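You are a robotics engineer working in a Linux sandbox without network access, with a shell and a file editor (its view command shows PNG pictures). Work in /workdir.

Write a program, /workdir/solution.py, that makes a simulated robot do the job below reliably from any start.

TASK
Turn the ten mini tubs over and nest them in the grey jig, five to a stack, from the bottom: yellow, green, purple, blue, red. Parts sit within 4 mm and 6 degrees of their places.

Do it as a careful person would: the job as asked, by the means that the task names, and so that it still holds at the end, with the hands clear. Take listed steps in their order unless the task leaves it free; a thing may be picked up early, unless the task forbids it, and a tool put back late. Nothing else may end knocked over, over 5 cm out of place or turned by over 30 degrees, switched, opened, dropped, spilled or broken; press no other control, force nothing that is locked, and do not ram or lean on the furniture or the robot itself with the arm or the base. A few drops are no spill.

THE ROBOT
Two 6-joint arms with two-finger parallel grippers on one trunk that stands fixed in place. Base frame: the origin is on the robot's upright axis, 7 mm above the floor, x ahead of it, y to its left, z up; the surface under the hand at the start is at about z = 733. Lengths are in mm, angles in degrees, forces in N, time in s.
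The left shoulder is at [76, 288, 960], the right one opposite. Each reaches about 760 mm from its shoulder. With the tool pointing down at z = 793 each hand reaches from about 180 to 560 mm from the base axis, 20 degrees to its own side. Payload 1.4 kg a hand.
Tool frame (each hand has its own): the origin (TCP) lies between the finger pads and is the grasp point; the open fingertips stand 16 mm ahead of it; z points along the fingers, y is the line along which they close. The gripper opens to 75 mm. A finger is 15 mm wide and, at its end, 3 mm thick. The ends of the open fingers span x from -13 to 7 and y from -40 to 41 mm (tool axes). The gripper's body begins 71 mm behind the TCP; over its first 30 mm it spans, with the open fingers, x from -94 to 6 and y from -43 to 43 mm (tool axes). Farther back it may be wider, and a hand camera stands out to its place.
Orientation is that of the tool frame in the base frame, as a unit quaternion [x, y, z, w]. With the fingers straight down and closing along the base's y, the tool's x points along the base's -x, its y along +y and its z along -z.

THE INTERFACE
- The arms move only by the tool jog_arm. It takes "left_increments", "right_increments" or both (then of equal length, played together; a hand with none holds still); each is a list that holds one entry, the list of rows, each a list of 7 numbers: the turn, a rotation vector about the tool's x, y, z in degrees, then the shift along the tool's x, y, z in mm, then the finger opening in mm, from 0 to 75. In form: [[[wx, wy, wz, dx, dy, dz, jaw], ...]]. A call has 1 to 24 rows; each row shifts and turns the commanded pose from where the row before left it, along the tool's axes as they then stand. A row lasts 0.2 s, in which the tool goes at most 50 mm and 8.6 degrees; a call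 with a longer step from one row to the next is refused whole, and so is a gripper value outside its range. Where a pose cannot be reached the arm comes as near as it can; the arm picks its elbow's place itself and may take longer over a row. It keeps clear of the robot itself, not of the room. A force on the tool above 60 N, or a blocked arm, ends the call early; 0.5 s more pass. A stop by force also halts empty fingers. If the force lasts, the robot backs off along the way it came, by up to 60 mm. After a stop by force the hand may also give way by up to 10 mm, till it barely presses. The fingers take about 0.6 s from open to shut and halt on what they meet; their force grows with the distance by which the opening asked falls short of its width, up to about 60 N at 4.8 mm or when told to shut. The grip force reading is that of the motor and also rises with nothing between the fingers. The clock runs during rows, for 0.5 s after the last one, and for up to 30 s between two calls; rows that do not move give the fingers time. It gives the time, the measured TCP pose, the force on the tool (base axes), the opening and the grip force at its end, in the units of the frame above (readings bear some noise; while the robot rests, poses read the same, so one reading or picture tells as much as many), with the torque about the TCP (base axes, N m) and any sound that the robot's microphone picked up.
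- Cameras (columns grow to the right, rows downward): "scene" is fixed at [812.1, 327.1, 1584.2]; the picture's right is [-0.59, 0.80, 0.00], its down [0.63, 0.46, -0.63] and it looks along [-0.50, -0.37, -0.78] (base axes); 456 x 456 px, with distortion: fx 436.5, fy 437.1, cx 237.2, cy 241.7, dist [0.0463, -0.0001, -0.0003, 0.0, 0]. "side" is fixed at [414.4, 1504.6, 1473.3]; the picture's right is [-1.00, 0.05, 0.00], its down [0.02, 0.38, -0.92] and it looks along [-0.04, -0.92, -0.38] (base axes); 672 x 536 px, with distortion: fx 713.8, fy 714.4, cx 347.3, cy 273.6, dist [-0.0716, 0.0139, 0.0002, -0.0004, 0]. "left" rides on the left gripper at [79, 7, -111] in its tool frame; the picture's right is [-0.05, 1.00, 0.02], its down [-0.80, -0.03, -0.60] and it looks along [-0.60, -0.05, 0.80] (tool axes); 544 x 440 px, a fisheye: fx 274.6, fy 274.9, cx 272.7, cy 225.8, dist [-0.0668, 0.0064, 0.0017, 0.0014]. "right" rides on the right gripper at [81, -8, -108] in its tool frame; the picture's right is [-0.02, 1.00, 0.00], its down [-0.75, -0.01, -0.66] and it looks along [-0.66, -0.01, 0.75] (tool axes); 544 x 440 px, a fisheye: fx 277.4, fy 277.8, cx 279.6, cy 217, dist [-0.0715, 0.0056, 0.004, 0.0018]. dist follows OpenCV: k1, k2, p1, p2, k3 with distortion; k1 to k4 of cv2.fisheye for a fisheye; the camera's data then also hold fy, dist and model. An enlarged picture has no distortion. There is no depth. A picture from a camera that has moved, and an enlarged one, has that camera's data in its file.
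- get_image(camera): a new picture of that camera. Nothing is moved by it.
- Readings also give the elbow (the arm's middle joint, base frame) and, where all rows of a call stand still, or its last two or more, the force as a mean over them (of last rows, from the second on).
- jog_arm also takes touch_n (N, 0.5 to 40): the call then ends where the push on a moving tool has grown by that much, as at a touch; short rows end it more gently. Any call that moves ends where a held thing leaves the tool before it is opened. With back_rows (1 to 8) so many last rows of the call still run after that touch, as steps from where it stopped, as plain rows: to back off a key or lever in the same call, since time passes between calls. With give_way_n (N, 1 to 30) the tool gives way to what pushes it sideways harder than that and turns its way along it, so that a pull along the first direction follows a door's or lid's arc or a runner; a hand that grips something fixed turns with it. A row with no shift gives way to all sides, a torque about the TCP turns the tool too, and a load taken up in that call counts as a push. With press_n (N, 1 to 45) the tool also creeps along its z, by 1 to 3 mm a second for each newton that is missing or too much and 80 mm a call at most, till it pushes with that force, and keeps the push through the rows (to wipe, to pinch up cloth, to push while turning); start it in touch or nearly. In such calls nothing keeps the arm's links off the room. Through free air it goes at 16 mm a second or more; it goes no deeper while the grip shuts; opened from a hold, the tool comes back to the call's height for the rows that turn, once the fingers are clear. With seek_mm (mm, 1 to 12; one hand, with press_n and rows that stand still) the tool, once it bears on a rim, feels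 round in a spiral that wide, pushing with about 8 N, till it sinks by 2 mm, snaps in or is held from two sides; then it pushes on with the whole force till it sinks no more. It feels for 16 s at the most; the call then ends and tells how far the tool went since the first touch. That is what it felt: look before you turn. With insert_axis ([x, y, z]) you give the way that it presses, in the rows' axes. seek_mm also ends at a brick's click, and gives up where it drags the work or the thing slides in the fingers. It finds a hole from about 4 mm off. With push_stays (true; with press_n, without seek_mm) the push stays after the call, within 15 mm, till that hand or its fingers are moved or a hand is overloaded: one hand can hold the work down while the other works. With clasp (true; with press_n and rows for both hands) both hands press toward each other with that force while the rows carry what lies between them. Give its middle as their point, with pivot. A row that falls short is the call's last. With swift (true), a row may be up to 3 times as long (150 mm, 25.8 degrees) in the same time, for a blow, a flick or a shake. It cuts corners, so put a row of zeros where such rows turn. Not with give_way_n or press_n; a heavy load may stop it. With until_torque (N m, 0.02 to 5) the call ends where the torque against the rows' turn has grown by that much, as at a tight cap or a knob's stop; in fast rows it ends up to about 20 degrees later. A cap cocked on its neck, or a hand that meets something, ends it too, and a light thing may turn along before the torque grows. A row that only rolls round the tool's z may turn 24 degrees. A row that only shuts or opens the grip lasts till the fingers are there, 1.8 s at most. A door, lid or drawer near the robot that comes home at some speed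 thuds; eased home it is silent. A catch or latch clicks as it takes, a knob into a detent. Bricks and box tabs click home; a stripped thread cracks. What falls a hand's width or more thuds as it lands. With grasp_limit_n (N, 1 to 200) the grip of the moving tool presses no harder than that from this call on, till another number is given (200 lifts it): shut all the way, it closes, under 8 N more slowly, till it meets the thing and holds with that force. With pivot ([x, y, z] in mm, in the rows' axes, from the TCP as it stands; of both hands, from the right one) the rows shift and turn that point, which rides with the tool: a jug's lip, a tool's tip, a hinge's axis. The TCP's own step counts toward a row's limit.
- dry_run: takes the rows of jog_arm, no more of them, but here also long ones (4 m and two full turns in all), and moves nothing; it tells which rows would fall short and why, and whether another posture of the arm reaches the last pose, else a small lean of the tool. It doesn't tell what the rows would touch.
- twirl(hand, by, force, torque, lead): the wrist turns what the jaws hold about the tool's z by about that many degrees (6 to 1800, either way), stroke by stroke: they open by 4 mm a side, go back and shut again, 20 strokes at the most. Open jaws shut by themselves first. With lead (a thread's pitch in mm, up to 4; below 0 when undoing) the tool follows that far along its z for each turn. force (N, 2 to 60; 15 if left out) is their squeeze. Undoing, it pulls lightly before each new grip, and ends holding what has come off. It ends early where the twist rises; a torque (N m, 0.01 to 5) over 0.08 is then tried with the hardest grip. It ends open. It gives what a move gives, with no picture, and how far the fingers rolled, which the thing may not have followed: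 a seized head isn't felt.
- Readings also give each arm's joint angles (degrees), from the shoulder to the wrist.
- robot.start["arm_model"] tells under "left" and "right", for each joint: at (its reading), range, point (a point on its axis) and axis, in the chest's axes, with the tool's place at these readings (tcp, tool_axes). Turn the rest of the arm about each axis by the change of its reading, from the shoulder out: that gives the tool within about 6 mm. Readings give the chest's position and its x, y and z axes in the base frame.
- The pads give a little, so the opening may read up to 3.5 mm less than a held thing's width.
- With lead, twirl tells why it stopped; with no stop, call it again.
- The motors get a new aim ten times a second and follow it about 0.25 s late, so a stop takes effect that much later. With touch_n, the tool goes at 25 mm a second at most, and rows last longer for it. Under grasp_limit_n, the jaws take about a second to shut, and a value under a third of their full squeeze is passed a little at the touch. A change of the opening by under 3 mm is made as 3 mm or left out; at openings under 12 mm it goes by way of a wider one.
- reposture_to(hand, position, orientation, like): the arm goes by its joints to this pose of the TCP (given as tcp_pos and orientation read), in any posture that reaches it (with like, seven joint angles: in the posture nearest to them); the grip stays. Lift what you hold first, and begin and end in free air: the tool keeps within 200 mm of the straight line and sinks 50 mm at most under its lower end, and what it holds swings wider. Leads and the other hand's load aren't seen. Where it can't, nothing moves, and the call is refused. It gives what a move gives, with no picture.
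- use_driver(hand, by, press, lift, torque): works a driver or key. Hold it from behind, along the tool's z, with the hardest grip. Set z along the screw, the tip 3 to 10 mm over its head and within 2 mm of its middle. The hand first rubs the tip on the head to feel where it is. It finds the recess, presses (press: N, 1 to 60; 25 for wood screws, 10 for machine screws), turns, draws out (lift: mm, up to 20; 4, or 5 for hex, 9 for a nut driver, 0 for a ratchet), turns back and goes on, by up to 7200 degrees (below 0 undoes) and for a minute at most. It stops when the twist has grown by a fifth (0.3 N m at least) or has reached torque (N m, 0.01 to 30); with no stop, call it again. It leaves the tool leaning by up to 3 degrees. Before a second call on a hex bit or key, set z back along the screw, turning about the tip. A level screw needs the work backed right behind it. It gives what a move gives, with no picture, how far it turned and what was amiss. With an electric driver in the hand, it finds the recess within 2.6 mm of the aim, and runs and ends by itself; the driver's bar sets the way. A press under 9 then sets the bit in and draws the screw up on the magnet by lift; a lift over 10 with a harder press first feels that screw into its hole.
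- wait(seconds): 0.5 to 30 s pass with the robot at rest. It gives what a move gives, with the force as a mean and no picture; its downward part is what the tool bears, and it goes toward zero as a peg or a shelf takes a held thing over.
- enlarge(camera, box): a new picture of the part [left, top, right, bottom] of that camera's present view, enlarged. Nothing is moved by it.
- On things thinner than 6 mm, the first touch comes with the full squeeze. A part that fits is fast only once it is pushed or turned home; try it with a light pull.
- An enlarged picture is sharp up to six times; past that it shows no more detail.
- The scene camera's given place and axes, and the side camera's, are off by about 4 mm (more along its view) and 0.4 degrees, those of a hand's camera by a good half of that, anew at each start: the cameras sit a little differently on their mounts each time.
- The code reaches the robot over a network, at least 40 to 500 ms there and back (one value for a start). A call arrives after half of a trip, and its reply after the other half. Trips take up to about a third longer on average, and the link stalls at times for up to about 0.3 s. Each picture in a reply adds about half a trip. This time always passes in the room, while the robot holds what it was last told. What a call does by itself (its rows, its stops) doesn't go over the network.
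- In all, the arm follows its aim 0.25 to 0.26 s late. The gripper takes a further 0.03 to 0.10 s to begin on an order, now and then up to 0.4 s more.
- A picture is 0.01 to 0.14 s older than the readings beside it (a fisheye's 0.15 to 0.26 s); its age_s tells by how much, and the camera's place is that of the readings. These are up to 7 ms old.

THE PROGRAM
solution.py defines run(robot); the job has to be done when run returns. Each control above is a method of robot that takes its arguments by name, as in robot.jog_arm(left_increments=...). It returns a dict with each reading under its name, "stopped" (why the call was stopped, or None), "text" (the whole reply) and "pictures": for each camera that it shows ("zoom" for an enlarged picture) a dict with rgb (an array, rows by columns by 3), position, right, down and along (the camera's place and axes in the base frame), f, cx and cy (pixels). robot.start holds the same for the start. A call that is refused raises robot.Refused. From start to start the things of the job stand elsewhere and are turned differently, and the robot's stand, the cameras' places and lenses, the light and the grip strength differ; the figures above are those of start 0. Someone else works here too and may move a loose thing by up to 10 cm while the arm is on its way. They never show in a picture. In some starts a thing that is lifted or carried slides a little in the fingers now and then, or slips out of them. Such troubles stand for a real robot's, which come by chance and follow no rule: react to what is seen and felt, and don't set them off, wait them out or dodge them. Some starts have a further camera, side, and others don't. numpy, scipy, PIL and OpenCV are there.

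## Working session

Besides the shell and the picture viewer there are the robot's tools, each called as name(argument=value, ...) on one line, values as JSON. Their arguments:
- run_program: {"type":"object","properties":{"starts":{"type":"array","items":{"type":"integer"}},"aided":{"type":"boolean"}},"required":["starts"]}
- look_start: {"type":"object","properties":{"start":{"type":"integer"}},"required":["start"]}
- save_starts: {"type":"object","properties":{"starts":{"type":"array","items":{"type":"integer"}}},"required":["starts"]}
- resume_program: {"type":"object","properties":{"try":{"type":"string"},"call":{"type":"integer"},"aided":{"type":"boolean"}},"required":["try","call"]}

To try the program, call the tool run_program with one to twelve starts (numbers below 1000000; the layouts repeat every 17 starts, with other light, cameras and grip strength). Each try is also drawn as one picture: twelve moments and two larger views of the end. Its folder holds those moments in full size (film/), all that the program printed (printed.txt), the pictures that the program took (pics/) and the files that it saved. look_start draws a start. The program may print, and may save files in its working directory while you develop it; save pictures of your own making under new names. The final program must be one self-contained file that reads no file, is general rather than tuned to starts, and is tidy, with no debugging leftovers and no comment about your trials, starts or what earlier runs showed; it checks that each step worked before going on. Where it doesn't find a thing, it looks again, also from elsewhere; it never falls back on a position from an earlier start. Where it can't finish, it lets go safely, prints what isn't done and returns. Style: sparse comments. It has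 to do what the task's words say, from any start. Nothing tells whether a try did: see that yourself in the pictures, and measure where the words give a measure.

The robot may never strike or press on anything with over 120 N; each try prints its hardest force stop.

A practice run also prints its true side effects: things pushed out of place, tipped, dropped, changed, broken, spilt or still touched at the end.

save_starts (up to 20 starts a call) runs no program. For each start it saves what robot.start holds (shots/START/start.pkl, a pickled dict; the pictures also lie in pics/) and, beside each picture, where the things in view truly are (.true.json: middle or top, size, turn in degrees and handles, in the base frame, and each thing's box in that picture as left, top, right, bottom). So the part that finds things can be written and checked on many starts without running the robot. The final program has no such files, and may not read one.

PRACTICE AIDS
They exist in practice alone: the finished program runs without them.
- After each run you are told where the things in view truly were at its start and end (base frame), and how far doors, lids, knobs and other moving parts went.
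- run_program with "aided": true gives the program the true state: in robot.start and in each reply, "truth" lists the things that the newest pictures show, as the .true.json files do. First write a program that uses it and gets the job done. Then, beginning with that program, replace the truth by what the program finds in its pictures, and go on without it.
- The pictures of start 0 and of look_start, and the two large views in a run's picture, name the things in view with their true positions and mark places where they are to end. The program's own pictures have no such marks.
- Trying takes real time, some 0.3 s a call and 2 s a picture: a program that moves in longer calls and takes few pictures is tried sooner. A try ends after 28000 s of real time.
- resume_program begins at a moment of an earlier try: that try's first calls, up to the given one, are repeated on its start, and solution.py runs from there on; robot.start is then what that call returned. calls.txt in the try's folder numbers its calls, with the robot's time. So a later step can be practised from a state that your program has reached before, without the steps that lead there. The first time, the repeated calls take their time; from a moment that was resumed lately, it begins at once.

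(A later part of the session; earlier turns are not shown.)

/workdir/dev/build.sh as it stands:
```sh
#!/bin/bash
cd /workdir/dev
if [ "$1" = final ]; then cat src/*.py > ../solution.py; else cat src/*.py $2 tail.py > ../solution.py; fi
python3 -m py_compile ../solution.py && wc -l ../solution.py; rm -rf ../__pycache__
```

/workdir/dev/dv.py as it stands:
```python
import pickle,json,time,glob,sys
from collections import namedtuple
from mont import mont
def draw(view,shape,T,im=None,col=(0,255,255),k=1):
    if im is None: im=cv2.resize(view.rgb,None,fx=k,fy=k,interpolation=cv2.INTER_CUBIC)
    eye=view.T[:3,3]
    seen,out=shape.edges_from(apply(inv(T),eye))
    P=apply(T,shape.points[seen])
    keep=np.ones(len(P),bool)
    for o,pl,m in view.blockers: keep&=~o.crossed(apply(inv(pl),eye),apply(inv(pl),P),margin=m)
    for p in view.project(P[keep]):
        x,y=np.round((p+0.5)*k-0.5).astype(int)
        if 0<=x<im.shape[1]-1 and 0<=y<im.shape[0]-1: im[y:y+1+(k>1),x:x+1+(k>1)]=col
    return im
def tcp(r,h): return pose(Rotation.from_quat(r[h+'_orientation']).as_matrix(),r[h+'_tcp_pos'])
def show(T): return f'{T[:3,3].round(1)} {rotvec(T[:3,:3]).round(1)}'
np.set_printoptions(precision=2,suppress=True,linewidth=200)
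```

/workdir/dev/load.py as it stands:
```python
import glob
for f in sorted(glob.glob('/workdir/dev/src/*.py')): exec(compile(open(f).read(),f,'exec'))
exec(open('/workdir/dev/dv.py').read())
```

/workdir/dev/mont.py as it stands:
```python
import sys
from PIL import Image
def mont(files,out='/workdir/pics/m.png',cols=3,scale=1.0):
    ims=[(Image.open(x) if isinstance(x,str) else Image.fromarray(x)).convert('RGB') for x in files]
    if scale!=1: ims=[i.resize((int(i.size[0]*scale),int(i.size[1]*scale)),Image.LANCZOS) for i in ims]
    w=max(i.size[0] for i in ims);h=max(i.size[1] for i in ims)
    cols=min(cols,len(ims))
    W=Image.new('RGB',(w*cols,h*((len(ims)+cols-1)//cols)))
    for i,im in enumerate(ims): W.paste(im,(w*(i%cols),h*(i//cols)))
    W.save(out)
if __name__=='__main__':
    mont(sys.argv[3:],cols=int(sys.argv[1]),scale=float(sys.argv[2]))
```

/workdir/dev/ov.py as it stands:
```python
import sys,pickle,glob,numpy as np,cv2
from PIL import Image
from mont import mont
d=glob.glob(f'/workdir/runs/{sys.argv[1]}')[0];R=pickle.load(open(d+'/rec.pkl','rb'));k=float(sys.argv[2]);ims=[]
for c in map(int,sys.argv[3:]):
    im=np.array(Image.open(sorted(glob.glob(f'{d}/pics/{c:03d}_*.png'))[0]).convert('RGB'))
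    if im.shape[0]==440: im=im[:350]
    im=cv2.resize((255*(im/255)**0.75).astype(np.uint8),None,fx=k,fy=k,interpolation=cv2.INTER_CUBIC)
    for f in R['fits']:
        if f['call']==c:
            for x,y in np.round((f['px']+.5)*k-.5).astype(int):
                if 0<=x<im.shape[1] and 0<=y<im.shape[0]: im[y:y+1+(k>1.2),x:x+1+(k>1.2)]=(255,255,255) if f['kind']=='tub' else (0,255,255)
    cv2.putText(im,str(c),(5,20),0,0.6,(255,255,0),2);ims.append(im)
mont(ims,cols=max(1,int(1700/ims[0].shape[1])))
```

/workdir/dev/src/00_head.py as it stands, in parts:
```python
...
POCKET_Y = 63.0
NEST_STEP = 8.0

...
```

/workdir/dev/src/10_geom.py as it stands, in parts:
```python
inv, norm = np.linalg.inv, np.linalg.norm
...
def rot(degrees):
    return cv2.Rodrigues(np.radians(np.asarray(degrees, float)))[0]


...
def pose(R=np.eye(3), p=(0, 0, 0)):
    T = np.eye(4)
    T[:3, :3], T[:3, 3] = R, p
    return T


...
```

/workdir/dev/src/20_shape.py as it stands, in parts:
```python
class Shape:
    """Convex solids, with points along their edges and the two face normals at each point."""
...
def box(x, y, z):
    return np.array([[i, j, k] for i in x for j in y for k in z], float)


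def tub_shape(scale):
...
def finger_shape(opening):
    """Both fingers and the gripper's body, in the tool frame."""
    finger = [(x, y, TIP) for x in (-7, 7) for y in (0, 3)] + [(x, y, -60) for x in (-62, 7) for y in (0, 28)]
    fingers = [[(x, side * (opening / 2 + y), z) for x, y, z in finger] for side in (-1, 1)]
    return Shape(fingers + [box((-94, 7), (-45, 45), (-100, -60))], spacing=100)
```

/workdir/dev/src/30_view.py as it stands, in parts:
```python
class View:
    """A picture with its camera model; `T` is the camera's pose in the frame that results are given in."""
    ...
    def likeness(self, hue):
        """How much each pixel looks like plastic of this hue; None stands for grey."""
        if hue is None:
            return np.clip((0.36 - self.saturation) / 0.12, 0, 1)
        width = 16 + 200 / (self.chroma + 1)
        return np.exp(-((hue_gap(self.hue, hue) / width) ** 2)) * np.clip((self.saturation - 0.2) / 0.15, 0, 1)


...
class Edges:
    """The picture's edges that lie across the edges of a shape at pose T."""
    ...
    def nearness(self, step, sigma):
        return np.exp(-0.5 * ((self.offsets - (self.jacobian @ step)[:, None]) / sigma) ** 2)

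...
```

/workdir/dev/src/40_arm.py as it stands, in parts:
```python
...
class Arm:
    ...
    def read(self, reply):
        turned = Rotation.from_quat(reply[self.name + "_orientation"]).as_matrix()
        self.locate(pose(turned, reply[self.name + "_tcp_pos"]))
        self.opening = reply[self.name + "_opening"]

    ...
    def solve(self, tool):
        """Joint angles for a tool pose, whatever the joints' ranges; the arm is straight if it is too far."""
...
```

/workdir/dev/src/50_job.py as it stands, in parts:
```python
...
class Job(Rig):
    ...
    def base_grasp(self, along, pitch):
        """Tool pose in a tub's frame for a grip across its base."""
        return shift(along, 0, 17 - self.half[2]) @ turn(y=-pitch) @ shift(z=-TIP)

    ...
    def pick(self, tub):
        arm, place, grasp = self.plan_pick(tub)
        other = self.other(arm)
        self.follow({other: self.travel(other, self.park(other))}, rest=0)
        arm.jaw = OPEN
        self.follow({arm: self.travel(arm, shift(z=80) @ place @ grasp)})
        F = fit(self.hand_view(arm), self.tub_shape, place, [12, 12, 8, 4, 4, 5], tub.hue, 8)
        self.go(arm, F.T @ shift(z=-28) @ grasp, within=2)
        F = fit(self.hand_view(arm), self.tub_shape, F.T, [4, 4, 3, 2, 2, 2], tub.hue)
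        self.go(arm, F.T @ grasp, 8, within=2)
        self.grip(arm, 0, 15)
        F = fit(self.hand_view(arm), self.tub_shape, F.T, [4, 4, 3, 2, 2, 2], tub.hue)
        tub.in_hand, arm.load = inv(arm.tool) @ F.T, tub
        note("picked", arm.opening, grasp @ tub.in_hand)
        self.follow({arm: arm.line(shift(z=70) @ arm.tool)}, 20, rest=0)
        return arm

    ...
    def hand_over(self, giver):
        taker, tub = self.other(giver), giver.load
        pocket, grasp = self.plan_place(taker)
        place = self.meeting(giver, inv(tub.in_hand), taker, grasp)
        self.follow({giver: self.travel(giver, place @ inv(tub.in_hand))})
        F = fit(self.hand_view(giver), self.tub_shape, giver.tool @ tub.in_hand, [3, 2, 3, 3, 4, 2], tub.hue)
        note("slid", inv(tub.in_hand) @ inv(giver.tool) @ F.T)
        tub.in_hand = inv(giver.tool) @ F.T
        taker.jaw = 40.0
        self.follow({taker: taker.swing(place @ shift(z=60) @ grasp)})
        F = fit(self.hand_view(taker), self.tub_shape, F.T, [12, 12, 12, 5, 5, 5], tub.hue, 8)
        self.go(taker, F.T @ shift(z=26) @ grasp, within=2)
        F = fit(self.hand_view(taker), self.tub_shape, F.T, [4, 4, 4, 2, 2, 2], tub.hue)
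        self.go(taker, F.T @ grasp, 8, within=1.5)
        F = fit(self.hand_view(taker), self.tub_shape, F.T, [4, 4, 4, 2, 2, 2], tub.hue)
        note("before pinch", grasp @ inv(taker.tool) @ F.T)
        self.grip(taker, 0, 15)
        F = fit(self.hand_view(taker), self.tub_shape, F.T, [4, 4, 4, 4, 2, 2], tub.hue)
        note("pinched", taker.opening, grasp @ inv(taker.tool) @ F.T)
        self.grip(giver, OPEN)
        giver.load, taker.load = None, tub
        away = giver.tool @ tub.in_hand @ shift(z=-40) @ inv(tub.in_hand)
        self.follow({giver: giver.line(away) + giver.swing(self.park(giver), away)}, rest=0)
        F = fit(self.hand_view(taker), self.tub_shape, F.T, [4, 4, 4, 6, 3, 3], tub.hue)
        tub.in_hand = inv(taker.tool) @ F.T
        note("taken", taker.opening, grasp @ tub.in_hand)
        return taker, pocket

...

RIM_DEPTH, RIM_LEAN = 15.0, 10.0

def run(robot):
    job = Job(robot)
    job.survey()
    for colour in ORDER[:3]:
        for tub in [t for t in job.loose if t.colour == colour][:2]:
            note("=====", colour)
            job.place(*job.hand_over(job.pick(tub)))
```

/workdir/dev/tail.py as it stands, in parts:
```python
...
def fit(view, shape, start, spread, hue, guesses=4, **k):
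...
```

View /workdir/pics/m.png

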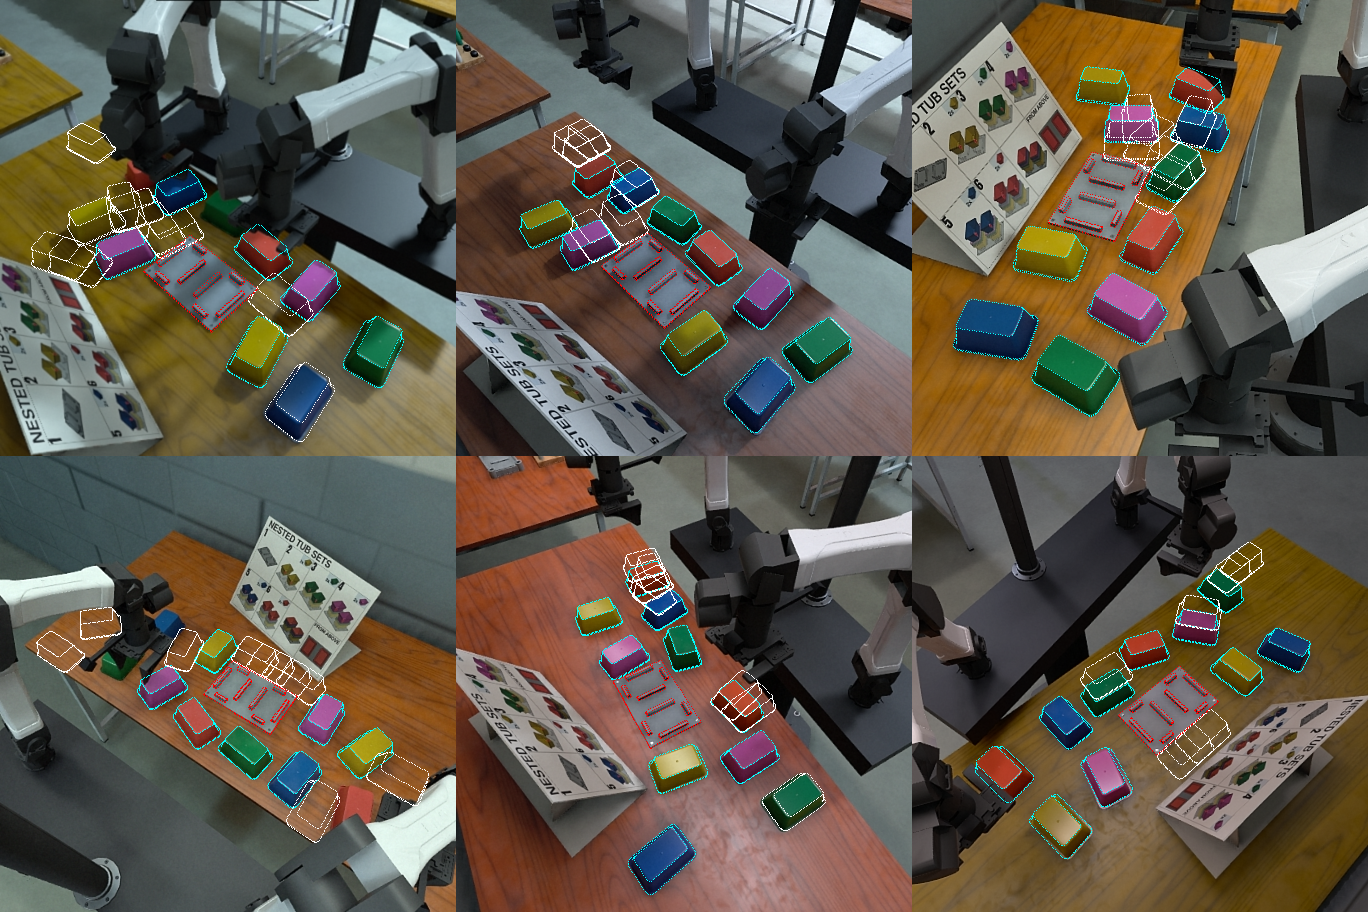

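```bash
cd /workdir; ls runs/010_start1/pics | grep png | tr '\n' ' '; head -30 runs/010_start1/calls.txt; du -sh runs/010_start1; ls -la runs/010_start1; df -h . | tail -1
```

```text
000_left.png 000_right.png 000_scene.png 000_side.png 002_scene.png 006_left.png 009_left.png 014_left.png 019_left.png 022_right.png 025_right.png 030_right.png 033_right.png 037_right.png 039_right.png 045_right.png 049_right.png 052_right.png 055_right.png 059_right.png 063_right.png 067_right.png 072_right.png 074_left.png 078_left.png 080_left.png 083_left.png 086_left.png 089_left.png 092_left.png 097_left.png 099_left.png 102_left.png 106_right.png 108_right.png 112_right.png 117_right.png 119_left.png 123_left.png 126_left.png 128_left.png 132_left.png 134_left.png 138_left.png 142_left.png 144_left.png 147_left.png 151_left.png 154_left.png 159_left.png 164_left.png 166_right.png 170_right.png 173_right.png 175_right.png 179_right.png 181_right.png 183_right.png 185_right.png 187_right.png 191_right.png 194_left.png 197_left.png 200_left.png 204_left.png 206_right.png 208_right.png 212_right.png 214_right.png 217_right.png 219_right.png 224_right.png 227_right.png 229_right.png 232_right.png 236_right.png 240_right.png 244_right.png 247_right.png 250_left.png 253_left.png 255_left.png 257_left.png 260_left.png 263_left.png 267_left.png 269_left.png 271_left.png 274_left.png 1 3.1 s jog_arm
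2 3.2 s get_image
3 29.8 s jog_arm
4 33.6 s jog_arm
5 33.7 s get_image
6 36.0 s jog_arm
7 36.0 s get_image
8 38.5 s jog_arm
9 39.9 s jog_arm
10 41.9 s jog_arm
11 41.9 s get_image
12 43.8 s jog_arm
13 49.3 s jog_arm
14 50.1 s jog_arm
15 50.1 s get_image
16 55.0 s jog_arm
17 55.1 s get_image
18 57.5 s jog_arm
19 58.8 s jog_arm
20 58.9 s get_image
21 61.4 s jog_arm
22 62.8 s jog_arm
23 64.1 s jog_arm
24 64.2 s get_image
25 67.7 s jog_arm
26 67.7 s get_image
27 69.3 s jog_arm
28 73.8 s jog_arm
29 73.9 s get_image
30 78.8 s jog_arm
33M	runs/010_start1
total 5244
drwxr-xr-x  4 agent agent    4096 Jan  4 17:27 .
drwxr-xr-x 13 agent agent    4096 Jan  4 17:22 ..
-rw-r--r--  1 agent agent    4775 Jan  1  1970 calls.txt
drwxr-xr-x  2 agent agent    4096 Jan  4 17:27 film
-rw-r--r--  1 agent agent 1239670 Jan  1  1970 film.png
-rw-r--r--  1 agent agent   12427 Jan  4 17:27 log.txt
drwxr-xr-x  2 agent agent   12288 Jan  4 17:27 pics
-rw-r--r--  1 agent agent       0 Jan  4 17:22 printed.txt
-rw-r--r--  1 agent agent 4037067 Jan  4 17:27 rec.pkl
-rw-r--r--  1 agent agent   38685 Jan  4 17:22 solution.py
/dev/vda        252G  1.6G   80G   2% /
```

```bash
cd /workdir/dev; cat > rl.py <<'E'
import pickle,glob,numpy as np
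from PIL import Image
class Run:
    def __init__(s,name):
        s.d=sorted(glob.glob(f'/workdir/runs/{name}'))[-1];R=pickle.load(open(s.d+'/rec.pkl','rb'));s.start,s.rec,s.fits=R['start'],R['rec'],R['fits']
        fs=sorted((f for f in glob.glob(s.d+'/pics/*.png') if '/000_' not in f),key=lambda f:int(f.split('/')[-1].split('_')[0]))
        calls=[i+1 for i,(n,k,r) in enumerate(s.rec) if r['pictures']]
        if len(fs)!=len(calls): print('pics',len(fs),'calls',len(calls))
        s.file=dict(zip(calls,fs))
    def rgb(s,c): return np.array(Image.open(s.file[c]).convert('RGB')) if c else np.array(s.start['pictures']['scene']['rgb'])
    def cam(s,c): return list(s.rec[c-1][2]['pictures'])[0]
    def pic(s,c): return dict(list(s.rec[c-1][2]['pictures'].values())[0],rgb=s.rgb(c))
    def reading(s,c):
        while 'left_opening' not in s.rec[c-1][2]: c-=1
        return s.rec[c-1][2]
E
python3 - <<'E'
s=open('ov.py').read()
s=s.replace("d=glob.glob(f'/workdir/runs/{sys.argv[1]}')[0];R=pickle.load(open(d+'/rec.pkl','rb'))","from rl import Run\nR=Run(sys.argv[1])").replace("np.array(Image.open(sorted(glob.glob(f'{d}/pics/{c:03d}_*.png'))[0]).convert('RGB'))","R.rgb(c)").replace("R['fits']","R.fits")
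open('ov.py','w').write(s)
E
python3 ov.py 010_start1 1 11 15 17 20 24 26 29 31 39 41 44 80 83 119 122
```

```text
(no output)
```

View /workdir/pics/m.png

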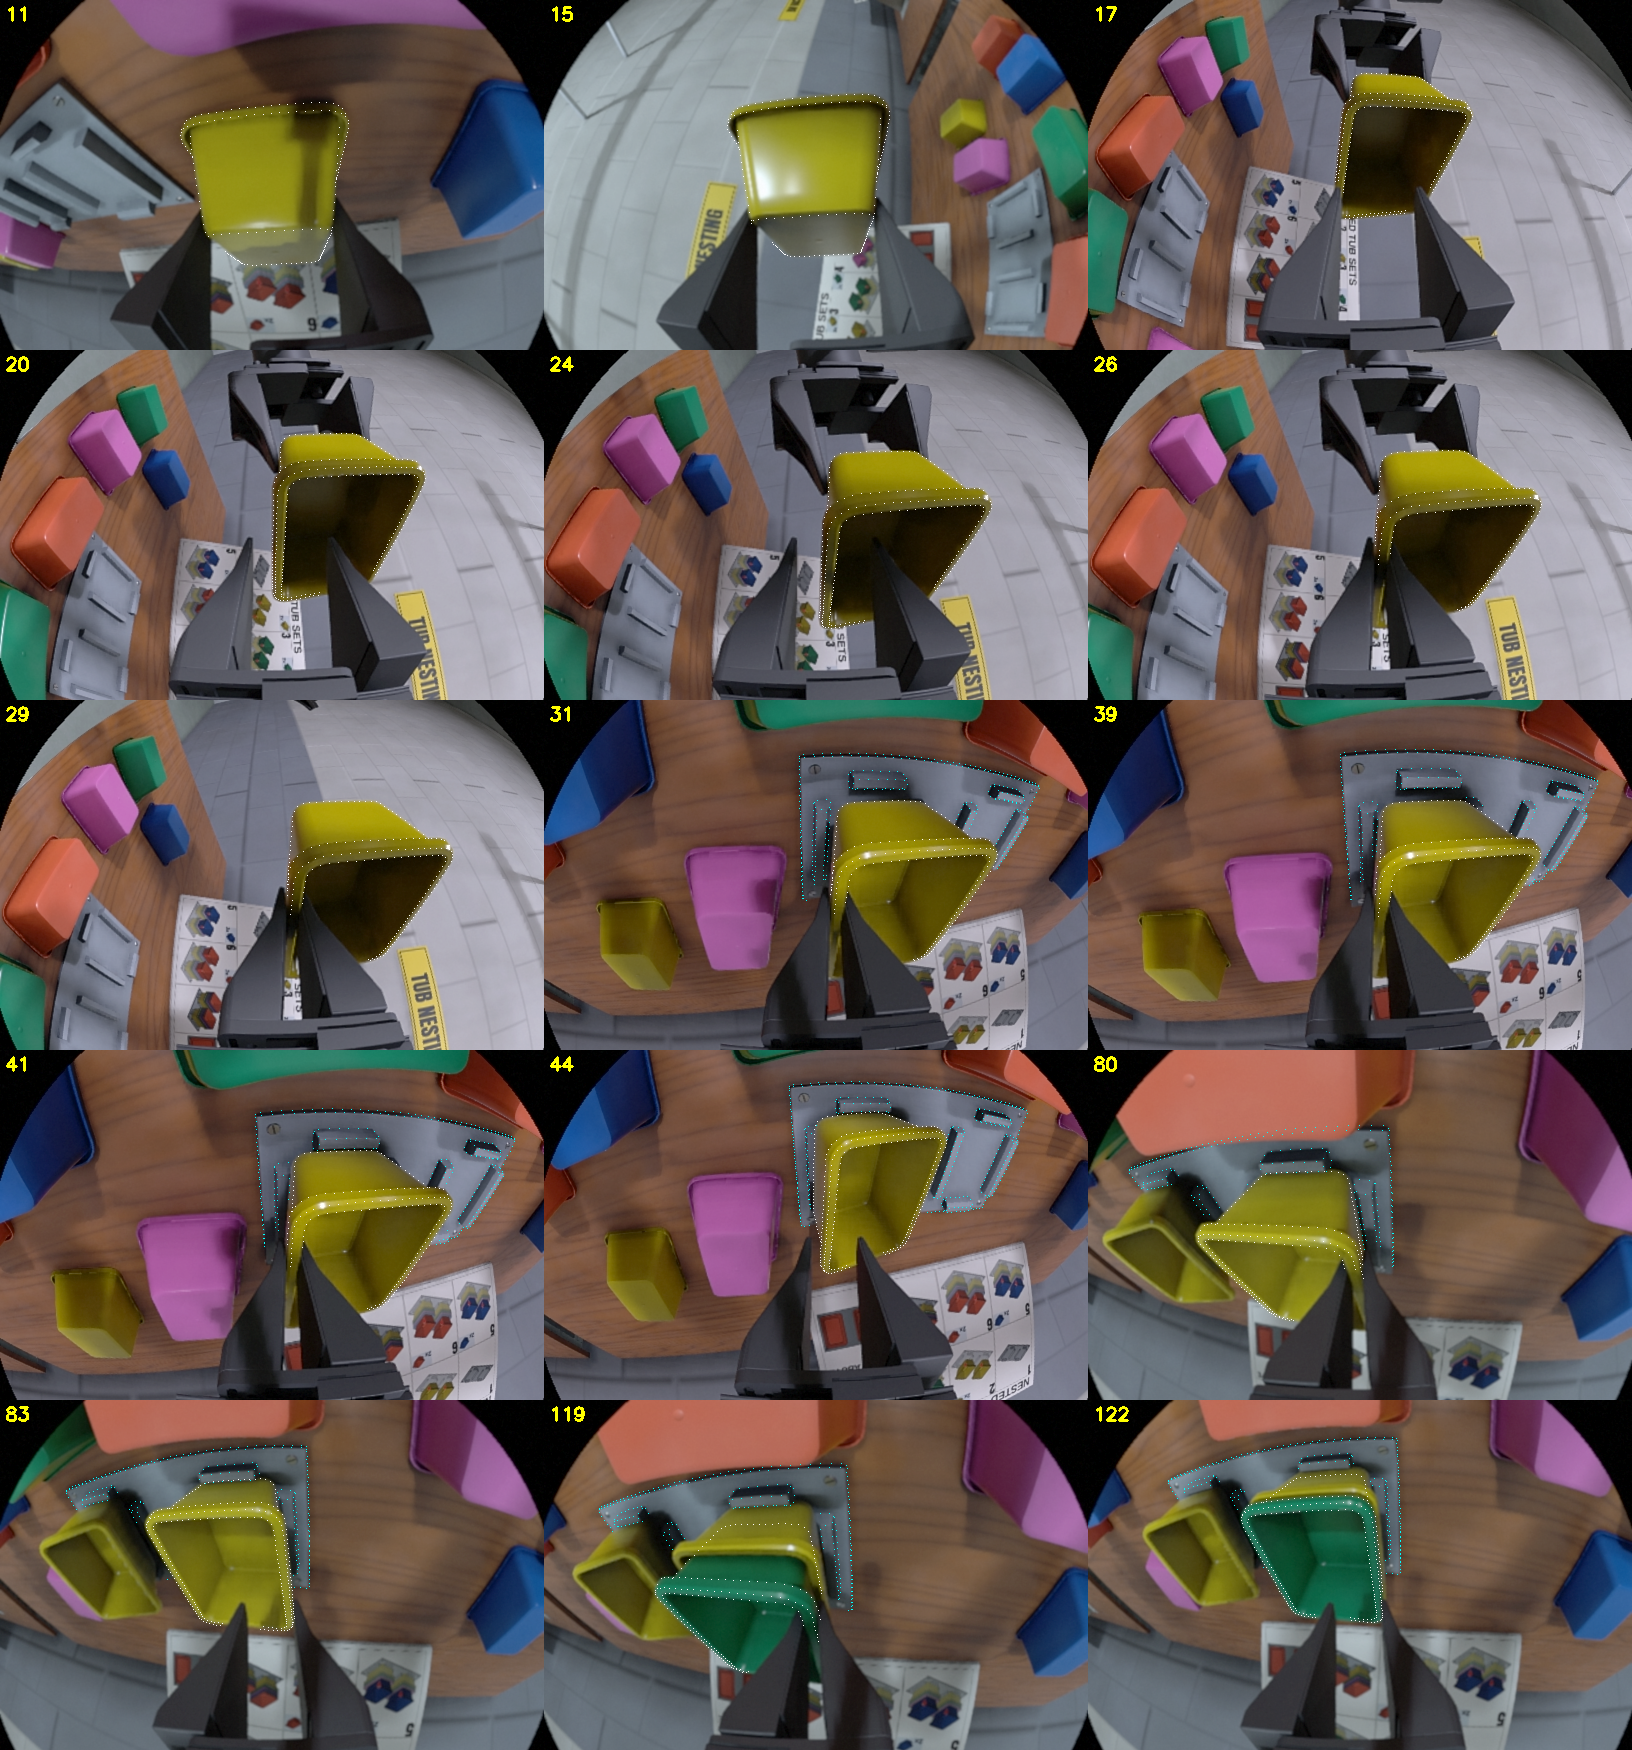

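```bash
cd /workdir/dev; sed -i 's/^NEST_STEP = 8.0/NEST_STEP = 12.0/' src/00_head.py; sed -i 's/for colour in ORDER\[:3\]/for colour in ORDER/; s/^RIM_DEPTH, RIM_LEAN = 15.0/RIM_DEPTH, RIM_LEAN = 20.0/; s/shift(along, 0, 17 - self.half\[2\])/shift(along, 0, 22 - self.half[2])/; s/shift(z=-28) @ grasp/shift(z=-33) @ grasp/; s/shift(z=26) @ grasp/shift(z=31) @ grasp/' src/50_job.py; ./build.sh
```

```text
810 ../solution.py
```

run_program(starts=[4,6,7])

```text
start 4: the program ran to its end; ended at 418 s after 229 calls; force stops 0; side effects: none; picture: runs/011_start4/film.png
truly, at the start (base frame, mm): mini tub middle [459.0, 198.0, 757.0], turned -16.0 degrees; mini tub middle [460.0, -316.0, 757.0], turned -10.0 degrees; mini tub middle [243.0, -46.0, 757.0], turned -87.0 degrees; mini tub middle [255.0, 382.0, 757.0], turned -18.0 degrees; mini tub middle [286.0, 243.0, 757.0], turned 13.0 degrees; mini tub middle [389.0, -176.0, 757.0], turned -1.0 degrees; mini tub middle [241.0, -195.0, 757.0], turned -3.0 degrees; mini tub middle [484.0, 363.0, 757.0], turned -9.0 degrees; mini tub middle [238.0, 105.0, 757.0], turned -95.0 degrees; mini tub middle [285.0, -375.0, 757.0], turned -24.0 degrees; leaflet middle [661.0, -13.0, 873.0], turned -94.0 degrees
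truly, at the end (base frame, mm): mini tub middle [459.0, 198.0, 757.0], turned -16.0 degrees; mini tub middle [399.0, 67.0, 763.0], turned -5.0 degrees; mini tub middle [392.0, -55.0, 763.0], turned 176.0 degrees; mini tub middle [255.0, 382.0, 757.0], turned -18.0 degrees; mini tub middle [286.0, 243.0, 757.0], turned 13.0 degrees; mini tub middle [399.0, 67.0, 774.0], turned -5.0 degrees; mini tub middle [392.0, -55.0, 774.0], turned -4.0 degrees; mini tub middle [484.0, 363.0, 757.0], turned -9.0 degrees; mini tub middle [392.0, -55.0, 786.0], turned -4.0 degrees; mini tub middle [399.0, 67.0, 786.0], turned -5.0 degrees; leaflet middle [661.0, -13.0, 873.0], turned -94.0 degrees

start 6: the program ran to its end; ended at 168 s after 86 calls; force stops 0; side effects: none; picture: runs/011_start6/film.png
truly, at the start (base frame, mm): mini tub middle [437.0, 274.0, 762.0], turned 27.0 degrees; mini tub middle [571.0, -267.0, 762.0], turned 0.0 degrees; mini tub middle [284.0, -69.0, 762.0], turned -76.0 degrees; mini tub middle [224.0, 370.0, 762.0], turned 12.0 degrees; mini tub middle [236.0, 254.0, 762.0], turned 20.0 degrees; mini tub middle [520.0, -140.0, 762.0], turned 16.0 degrees; mini tub middle [329.0, -214.0, 762.0], turned 10.0 degrees; mini tub middle [452.0, 409.0, 762.0], turned 24.0 degrees; mini tub middle [245.0, 101.0, 762.0], turned -60.0 degrees; mini tub middle [359.0, -379.0, 762.0], turned 39.0 degrees; leaflet middle [716.0, 68.0, 864.0], turned -72.0 degrees
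truly, at the end (base frame, mm): mini tub middle [435.0, -20.0, 768.0], turned 11.0 degrees; mini tub middle [409.0, 112.0, 768.0], turned 11.0 degrees; mini tub middle [287.0, -103.0, 765.0], turned -95.0 degrees; mini tub middle [224.0, 370.0, 762.0], turned 12.0 degrees; mini tub middle [236.0, 254.0, 762.0], turned 20.0 degrees; mini tub middle [520.0, -140.0, 762.0], turned 16.0 degrees; mini tub middle [329.0, -216.0, 762.0], turned 10.0 degrees; mini tub middle [452.0, 409.0, 762.0], turned 24.0 degrees; mini tub middle [245.0, 101.0, 762.0], turned -60.0 degrees; mini tub middle [359.0, -379.0, 762.0], turned 39.0 degrees
Traceback (most recent call last):
  File "solution.py", line 805, in run
    try: _run(_Spy(robot))
         ~~~~^^^^^^^^^^^^^
  File "solution.py", line 765, in run
    job.place(*job.hand_over(job.pick(tub)))
                             ~~~~~~~~^^^^^
  File "solution.py", line 666, in pick
    self.follow({arm: arm.line(shift(z=70) @ arm.tool)}, 20, rest=0)
    ~~~~~~~~~~~^^^^^^^^^^^^^^^^^^^^^^^^^^^^^^^^^^^^^^^^^^^^^^^^^^^^^
  File "solution.py", line 537, in follow
    self.jog({arm: part[first : first + 24] for arm, part in rows.items()})
    ~~~~~~~~^^^^^^^^^^^^^^^^^^^^^^^^^^^^^^^^^^^^^^^^^^^^^^^^^^^^^^^^^^^^^^^
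  File "solution.py", line 529, in jog
    raise Trouble(f"a move ended early: {reply['stopped'] or 'out of reach'}")
<run_path>.Trouble: a move ended early: stopped in row 6 (right hand): the held thing left the tool; the commanded pose is now the measured one

start 7: the program ran to its end; ended at 578 s after 327 calls; force stops 0; side effects: none; picture: runs/011_start7/film.png
truly, at the start (base frame, mm): mini tub middle [577.0, 140.0, 771.0], turned -19.0 degrees; mini tub middle [490.0, -424.0, 771.0], turned -5.0 degrees; mini tub middle [304.0, -131.0, 771.0], turned -98.0 degrees; mini tub middle [392.0, 325.0, 771.0], turned -10.0 degrees; mini tub middle [384.0, 191.0, 771.0], turned -45.0 degrees; mini tub middle [484.0, -290.0, 771.0], turned -30.0 degrees; mini tub middle [298.0, -265.0, 771.0], turned -14.0 degrees; mini tub middle [658.0, 249.0, 771.0], turned -30.0 degrees; mini tub middle [349.0, 23.0, 771.0], turned -91.0 degrees; mini tub middle [302.0, -402.0, 771.0], turned 3.0 degrees
truly, at the end (base frame, mm): mini tub middle [484.0, -134.0, 777.0], turned -6.0 degrees; mini tub middle [501.0, -5.0, 777.0], turned -7.0 degrees; mini tub middle [501.0, -5.0, 790.0], turned 173.0 degrees; mini tub middle [484.0, -134.0, 790.0], turned -6.0 degrees; mini tub middle [358.0, 261.0, 771.0], turned -45.0 degrees; mini tub middle [501.0, -5.0, 802.0], turned -7.0 degrees; mini tub middle [501.0, -5.0, 815.0], turned -7.0 degrees; mini tub middle [658.0, 249.0, 771.0], turned -30.0 degrees; mini tub middle [349.0, 23.0, 771.0], turned -91.0 degrees; mini tub middle [484.0, -134.0, 802.0], turned -6.0 degrees; leaflet middle [790.0, -153.0, 881.0], turned -94.0 degrees
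```

```bash
cd /workdir; for d in runs/011_*; do echo $d; grep -E "scale|RESULT|!!|Error|Trouble|slid|picked|taken" $d/log.txt | cut -c1-200; done
```

```text
runs/011_start4
  2 t4 scale 0.969 jig [406.1 8.5 740.1][0.1 -0.0 -4.1] 
 10 t35 picked 60.5 [-2.6 -0.9 1.9][-0.4 -2.2 -0.6]
 14 t44 slid [1.5 -0.8 5.6][0.9 0.2 1.5]
 26 t65 taken 6 [3.6 -1.0 2.3][-0.9 -0.3 -0.7]
 38 t83 RESULT 0 [-1.3 1.3 -2.0][0.2 0.4 0.2]
 46 t99 picked 61.3 [-0.1 -0.9 0.4][0.3 0.7 0.4]
 50 t108 slid [0.9 -0.4 3.6][-0.1 -5.1 1.0]
 62 t131 taken 5.6 [6.1 -2.4 4.9][-2.8 0.3 -0.2]
 77 t152 RESULT 0 [-2.1 2.3 -2.7][0.0 0.2 -0.3]
 85 t168 picked 60.6 [-2.7 -0.9 2.2][0.0 -0.2 -0.5]
 88 t175 slid [0.3 -0.5 -0.2][-0.4 -3.2 0.8]
102 t200 taken 6 [2.9 -1.3 2.4][-0.9 -0.2 -0.2]
116 t221 RESULT 1 [-1.9 1.6 -2.5][0.5 -0.6 -1.2]
125 t237 picked 61.6 [-4.1 -0.9 -0.1][-1.3 3.5 -0.1]
128 t244 slid [3.6 -0.2 0.3][0.1 1.1 -0.4]
141 t268 taken 5.9 [5.3 -1.4 2.2][-1.8 -0.9 -0.8]
154 t287 RESULT 1 [-1.5 1.3 -2.3][0.4 -0.1 -1.0]
163 t303 picked 61.2 [-0.7 -1.2 -2.5][-2.7 -0.1 0.2]
167 t312 slid [-0.3 -0.2 0.8][0.4 -0.2 -0.3]
178 t332 taken 6 [3.2 -1.1 0.2][-1.3 -0.1 -0.0]
191 t352 RESULT 2 [-2.5 2.0 -2.6][-0.3 -0.1 -0.4]
199 t366 picked 61.5 [-3.3 0.3 1.6][0.2 0.5 -0.4]
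203 t375 slid [0.6 0.7 0.6][1.4 -5.3 0.3]
216 t399 taken 6.2 [-0.7 1.3 1.3][0.1 0.1 -0.1]
229 t418 RESULT 2 [-0.8 0.0 -0.8][-0.4 0.3 -0.8]
runs/011_start6
  2 t4 scale 1.064 jig [413.7 36.9 739.7][0.0 0.0 11.7] 
 14 t43 picked 69.7 [-1.2 0.8 -0.9][0.4 -0.3 0.6]
 18 t51 slid [-0.4 0.2 1.0][0.1 -0.3 0.1]
 29 t72 taken 7.1 [-0.2 0.3 0.4][0.0 0.4 0.3]
 40 t88 RESULT 0 [-0.6 2.0 -1.3][0.4 -0.2 0.2]
 48 t100 picked 67.8 [0.4 -0.1 1.1][0.2 0.6 -0.2]
 52 t109 slid [0.1 -0.3 0.9][0.3 -0.7 0.3]
 64 t131 taken 6.5 [0.4 -0.6 -0.1][0.4 -0.2 -0.2]
 77 t151 RESULT 0 [-0.8 -1.4 -1.3][0.4 -0.2 0.2]
 85 t165 picked 69.3 [-1.9 0.8 0.0][0.2 0.1 0.2]
 86 t168 !! jog_arm stopped in row 6 (right hand): the held thing left the tool; the commanded pose is now the measured one ['stopped in row 6 (right hand): the held thing left the tool; the commanded
    raise Trouble(f"a move ended early: {reply['stopped'] or 'out of reach'}")
<run_path>.Trouble: a move ended early: stopped in row 6 (right hand): the held thing left the tool; the commanded pose is now the measured one
runs/011_start7
  2 t4 scale 1.038 jig [498.9 -55.7 740.4][0.1 -0.0 -7.4] 
 13 t41 picked 67.5 [-0.6 1.0 0.6][0.2 -0.4 0.2]
 17 t50 slid [0.1 0.0 0.6][-0.5 -1.1 -0.3]
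 31 t74 taken 6.9 [-0.8 -1.2 -0.2][-0.3 0.0 0.4]
 45 t96 RESULT 0 [-0.8 0.7 -1.3][1.1 0.2 0.0]
 56 t112 picked 67.8 [0.7 0.7 -0.2][-0.3 -0.0 0.2]
 59 t119 slid [-5.3 0.5 6.4][1.0 4.7 0.5]
 73 t144 taken 6.4 [-0.7 -1.2 -0.8][0.2 0.0 0.1]
 85 t162 RESULT 0 [-1.8 -1.7 -2.5][-1.1 0.9 -0.5]
 96 t179 picked 67.3 [1.5 0.9 0.4][0.1 -1.8 0.3]
100 t188 slid [-0.3 -0.2 0.9][0.3 -1.0 0.0]
112 t210 taken 6.6 [-1.1 -0.6 2.2][0.7 0.1 0.5]
124 t229 RESULT 1 [-3.0 -2.6 -4.1][0.0 -2.0 -0.1]
136 t248 picked 68.2 [-0.7 1.1 -0.5][0.5 0.1 0.3]
140 t258 slid [-0.4 -0.0 0.7][-0.3 0.1 0.4]
153 t281 taken 6.2 [0.4 -1.2 1.4][-0.4 -0.1 -0.2]
167 t302 RESULT 1 [-1.9 -0.0 -2.7][-0.3 -1.5 0.6]
176 t318 picked 67.6 [-2.4 0.9 -0.6][-0.2 0.4 0.1]
180 t327 slid [-0.9 0.0 1.6][-0.6 -0.7 -0.3]
193 t350 taken 6.4 [-1.0 -2.1 0.3][-1.9 0.0 0.6]
207 t371 RESULT 2 [-2.4 1.5 -4.0][0.5 -3.4 0.2]
219 t393 picked 0 [-2.3 -2.2 0.3][-0.3 0.5 -0.3]
223 t401 slid [2.7 2.0 -0.2][-0.3 -2.5 -0.3]
236 t425 taken 0 [11.2 -2.3 -7.7][-0.7 3.5 -3.8]
251 t448 RESULT 2 [1.6 3.1 -8.7][3.2 0.6 -0.7]
260 t462 picked 68.2 [-6.0 1.6 2.2][1.0 -1.9 1.2]
264 t470 slid [3.7 -0.5 6.5][-1.3 1.2 -1.0]
276 t492 taken 6.2 [0.7 -1.4 1.3][-0.7 -0.4 0.2]
290 t514 RESULT 3 [-2.7 1.2 -3.4][-0.1 -2.4 0.2]
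298 t528 picked 68.3 [-0.2 1.4 -0.7][0.5 -1.5 0.2]
302 t536 slid [-0.1 -0.1 0.1][-0.3 0.2 -0.3]
314 t558 taken 6.3 [1.3 -0.6 1.4][-0.9 0.8 -0.5]
327 t578 RESULT 3 [-0.9 0.9 -14.0][0.5 0.7 1.1]
```

```bash
cd /workdir; head -11 runs/011_start4/log.txt; head -11 runs/011_start7/log.txt; sed -n '/^207/,/^223/p' runs/011_start7/log.txt; for s in 4 6 7; do python3 -c "
import json,glob
t=json.load(open(glob.glob('shots/$s/pics/*scene.true.json')[0]));print(str(t)[:330])"; done; cd dev; python3 - <<'E'
from rl import *
from mont import mont
mont([Run(f'011_start{s}').rgb(c) for c in (0,2) for s in (4,6,7)],cols=3)
E
```

```text
  2 t4 scale 0.969 jig [406.1 8.5 740.1][0.1 -0.0 -4.1] 
    red [293.1 -374.7 762.9] 
    purple [399.1 -176.9 763.0] 
    yellow [468.8 -317.3 762.3] 
    blue [252.0 -192.9 760.3] 
    green [252.9 -44.6 761.6] 
    red [249.5 107.6 760.4]
  2 t4 ===== yellow
  5 t28      fit pick tub 0.626 0.786 1 [4.3 1.5 6.5][-1.4 -0.7 0.4]
  7 t31      fit pick tub 0.666 0.836 1 [1.4 -3.0 -0.9][-0.1 1.0 0.3]
 10 t35      fit pick tub 0.571 0.743 0.883 [-0.4 -1.3 2.7][-0.5 -1.8 -0.5]
  2 t4 scale 1.038 jig [498.9 -55.7 740.4][0.1 -0.0 -7.4] 
    yellow [494.9 -416.6 764.7] 
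    red [305.1 -395.6 764.4] 
    yellow [584.2 154.2 765.2] 
    purple [489.3 -282.1 765.9] 
    blue [302.0 -255.3 763.5] 
    purple [388.9 209.1 763.1] 
    green [394.3 334.9 766.0] 
    green [308.4 -118.1 761.3]
  2 t4 ===== yellow
  5 t30      fit pick tub 0.69 0.885 1 [5.8 -4.3 -1.2][-0.9 2.7 -1.4]
207 t371      fit place tub 0.399 0.519 0.872 [-4.2 2.3 -2.1][0.6 -3.0 0.1]
207 t371      fit place jig 0.594 0.729 0.33 [2.2 -0.9 2.0][-0.1 -0.5 -0.1]
207 t371 RESULT 2 [-2.4 1.5 -4.0][0.5 -3.4 0.2]
207 t371 ===== purple
210 t376      fit pick tub 0.604 0.803 0.972 [-14.2 -19.5 -6.4][0.5 -1.4 6.4]
214 t382      fit pick tub 0.00422 0.0152 1 [2.5 3.0 -0.4][-0.2 0.5 0.5]
219 t393      fit pick tub 0.00714 0.0148 0.828 [-2.9 -2.0 -0.4][-0.2 0.3 -0.4]
219 t393 picked 0 [-2.3 -2.2 0.3][-0.3 0.5 -0.3]
220 t395 meeting [0.0 -0.4 0.6 0.2 -1.0 0.0] 11.83
223 t401      fit hand_over tub 0.0211 0.0969 0.832 [2.7 2.0 -0.2][-0.3 -2.5 -0.3]
{'time_s': 0.0, 'things': [{'name': 'mini tub', 'centre': [459.0, 198.0, 757.0], 'size': [124.0, 82.0, 53.0], 'yaw': -16.0, 'tilt': 180, 'foot_top_z': [730.0, 784.0], 'box': [300, 136, 352, 179]}, {'name': 'mini tub', 'centre': [460.0, -316.0, 757.0], 'size': [124.0, 82.0, 53.0], 'yaw': -10.0, 'tilt': 180, 'foot_top_z': [730.0, 
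{'time_s': 0.0, 'things': [{'name': 'mini tub', 'centre': [437.0, 274.0, 762.0], 'size': [139.0, 92.0, 60.0], 'yaw': 27.0, 'tilt': 180, 'foot_top_z': [732.0, 792.0], 'box': [223, 124, 282, 168]}, {'name': 'mini tub', 'centre': [571.0, -267.0, 762.0], 'size': [139.0, 92.0, 60.0], 'yaw': 0.0, 'tilt': 180, 'foot_top_z': [732.0, 792
{'time_s': 0.0, 'things': [{'name': 'mini tub', 'centre': [577.0, 140.0, 771.0], 'size': [133.0, 88.0, 57.0], 'yaw': -19.0, 'tilt': 180, 'foot_top_z': [742.0, 800.0], 'box': [224, 152, 279, 189]}, {'name': 'mini tub', 'centre': [490.0, -424.0, 771.0], 'size': [133.0, 88.0, 57.0], 'yaw': -5.0, 'tilt': 180, 'foot_top_z': [742.0, 8
```

View /workdir/pics/m.png

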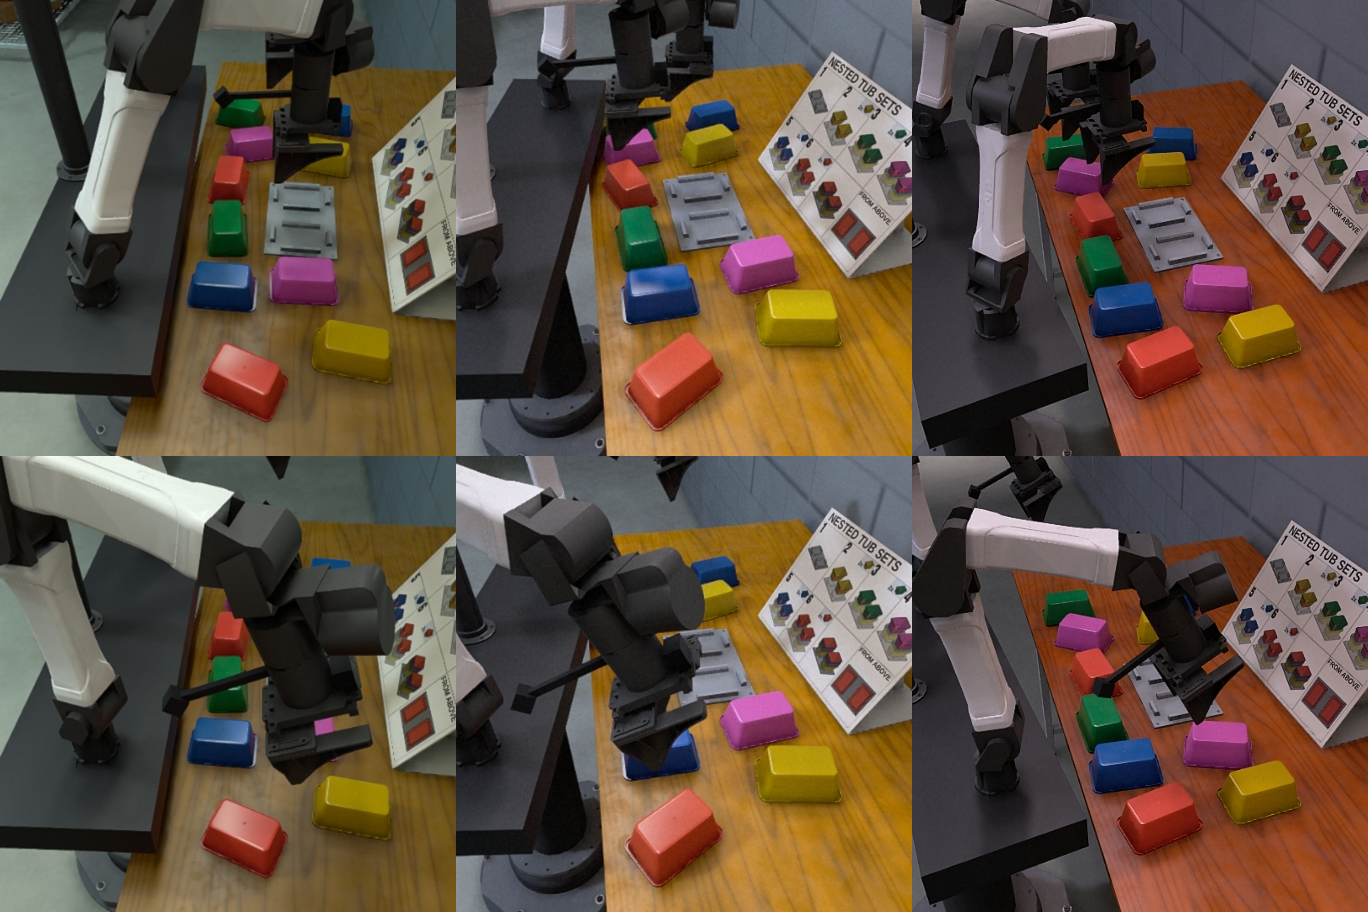

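```bash
cd /workdir/dev; cat > t12.py <<'E'
exec(open('load.py').read())
from rl import Run
P0=dict(a=74.5,th=4.5,Y=63,px=51.6,py=29.8,u1=1.3,z1=7.8,u2=4.7,h=11.9,w=11.7,l1=40.4,l2=18.7)
def mk(P,scale):
    g=lambda *k:[P[x] for x in k]
    a,th,Y,px,py,u1,z1,u2,h,w,l1,l2=P.values();b=113.5
    section=((0,0),(u1,z1),(u2,h),(w,h),(w,0))
    solids=[box((-a,a),(-b,b),(-th,0))]
    for y,side in product((-Y,Y),(-1,1)):
        solids.append([(e,y+side*(py+u),z) for u,z in section for e in (-l1,l1)])
        solids.append([(side*(px+u),y+e,z) for u,z in section for e in (-l2,l2)])
    return Shape([np.array(s)*scale for s in solids],spacing=4.0)
for name,scale in (('010_start1',1.033),('011_start4',.969),('011_start6',1.064),('011_start7',1.038))[int(sys.argv[1])::2]:
    R=Run(name);data=[];ts=tub_shape(scale)
    class Rb: start=R.start
    j=Job(Rb)
    for f in [f for f in R.fits if f['kind']=='jig'][:5]:
        v=View(R.pic(f['call']));arm=j.arms[R.cam(f['call'])=='right']
        t=[g for g in R.fits if g['call']==f['call'] and g['kind']=='tub'][0]
        v.blockers=[(finger_shape(R.reading(f['call'])[arm.name+'_opening']),v.T@inv(arm.mount),2.),(ts,t['T'],2.)]
        data.append([v,f['T'],v.likeness(None)])
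    for f in [f for f in R.fits if f['who'] in('hand_over','pick')][:7]:
        v=View(R.pic(f['call']));arm=j.arms[R.cam(f['call'])=='right']
        v.blockers=[(finger_shape(R.reading(f['call'])[arm.name+'_opening']),v.T@inv(arm.mount),2.),(ts,f['T'],2.)]
        F=fit(v,mk(P0,scale),data[0][1],[15,15,15,4,4,4],None,12)
        if F.score>.5 and F.cover>.6: data.append([v,F.T,v.likeness(None)])
    def score(P,keep=False):
        sh=mk(P,scale);o=[]
        for d in data:
            v,T,like=d
            for _ in range(2):
                e=Edges(v,sh,T,like,np.zeros(6));st=e.solve(np.zeros(6),np.full(6,5.),[e.fine*1.5,e.fine,e.fine]);T=T@pose(rot(st[3:]),st[:3])
            o.append(e.weight@(e.quality*e.nearness(st,e.fine)).max(1)/e.weight.sum())
            if keep:d[1]=T
        return np.mean(o)
    P=dict(P0);s0=best=score(P,True)
    for step in (1,.6,.4,.2):
        for k in P:
            for sg in (1,-1):
                while True:
                    Q=dict(P);Q[k]+=sg*step
                    if Q['u1']<0:break
                    s=score(Q)
                    if s>best+1e-4:best,P=s,Q
                    else:break
        best=score(P,True)
    print(name,len(data),round(s0,3),round(best,3),{k:round(v,1) for k,v in P.items()})
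E
(python3 t12.py 0 & python3 t12.py 1; wait); python3 - <<'E'
import sys;sys.path.insert(0,'/workdir/dev')
from rl import *
import cv2
from mont import mont
ims=[]
for n in ('011_start4','011_start6'):
    R=Run(n);fs=[f for f in R.fits if f['kind']=='jig']
    for f in (fs[0],fs[4]):
        im=R.rgb(f['call']);c=f['px'].mean(0).astype(int);x=int(np.clip(c[0]-135,0,544-270));y=max(0,int(f['px'][:,1].min())-10)
        ims.append(cv2.resize((255*(im[y:y+170,x:x+270]/255)**.7).astype(np.uint8),None,fx=3,fy=3,interpolation=cv2.INTER_CUBIC))
mont(ims,cols=2)
E
```

```text
011_start4 5 0.568 0.591 {'a': 74.5, 'th': 4.7, 'Y': 63, 'px': 51.6, 'py': 29.6, 'u1': 2.3, 'z1': 6.8, 'u2': 4.7, 'h': 11.7, 'w': 12.1, 'l1': 40.6, 'l2': 18.7}
011_start7 8 0.496 0.575 {'a': 74.7, 'th': 0.7, 'Y': 63, 'px': 51.6, 'py': 29.8, 'u1': 3.5, 'z1': 8.8, 'u2': 4.7, 'h': 11.7, 'w': 12.1, 'l1': 40.2, 'l2': 18.7}
010_start1 5 0.546 0.562 {'a': 74.7, 'th': 4.7, 'Y': 63, 'px': 51.6, 'py': 29.6, 'u1': 2.3, 'z1': 7.8, 'u2': 4.7, 'h': 11.3, 'w': 12.1, 'l1': 40.4, 'l2': 18.7}
011_start6 5 0.498 0.598 {'a': 74.1, 'th': 0.7, 'Y': 63, 'px': 51.0, 'py': 29.8, 'u1': 2.5, 'z1': 7.2, 'u2': 4.7, 'h': 11.5, 'w': 12.1, 'l1': 39.8, 'l2': 18.7}
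```

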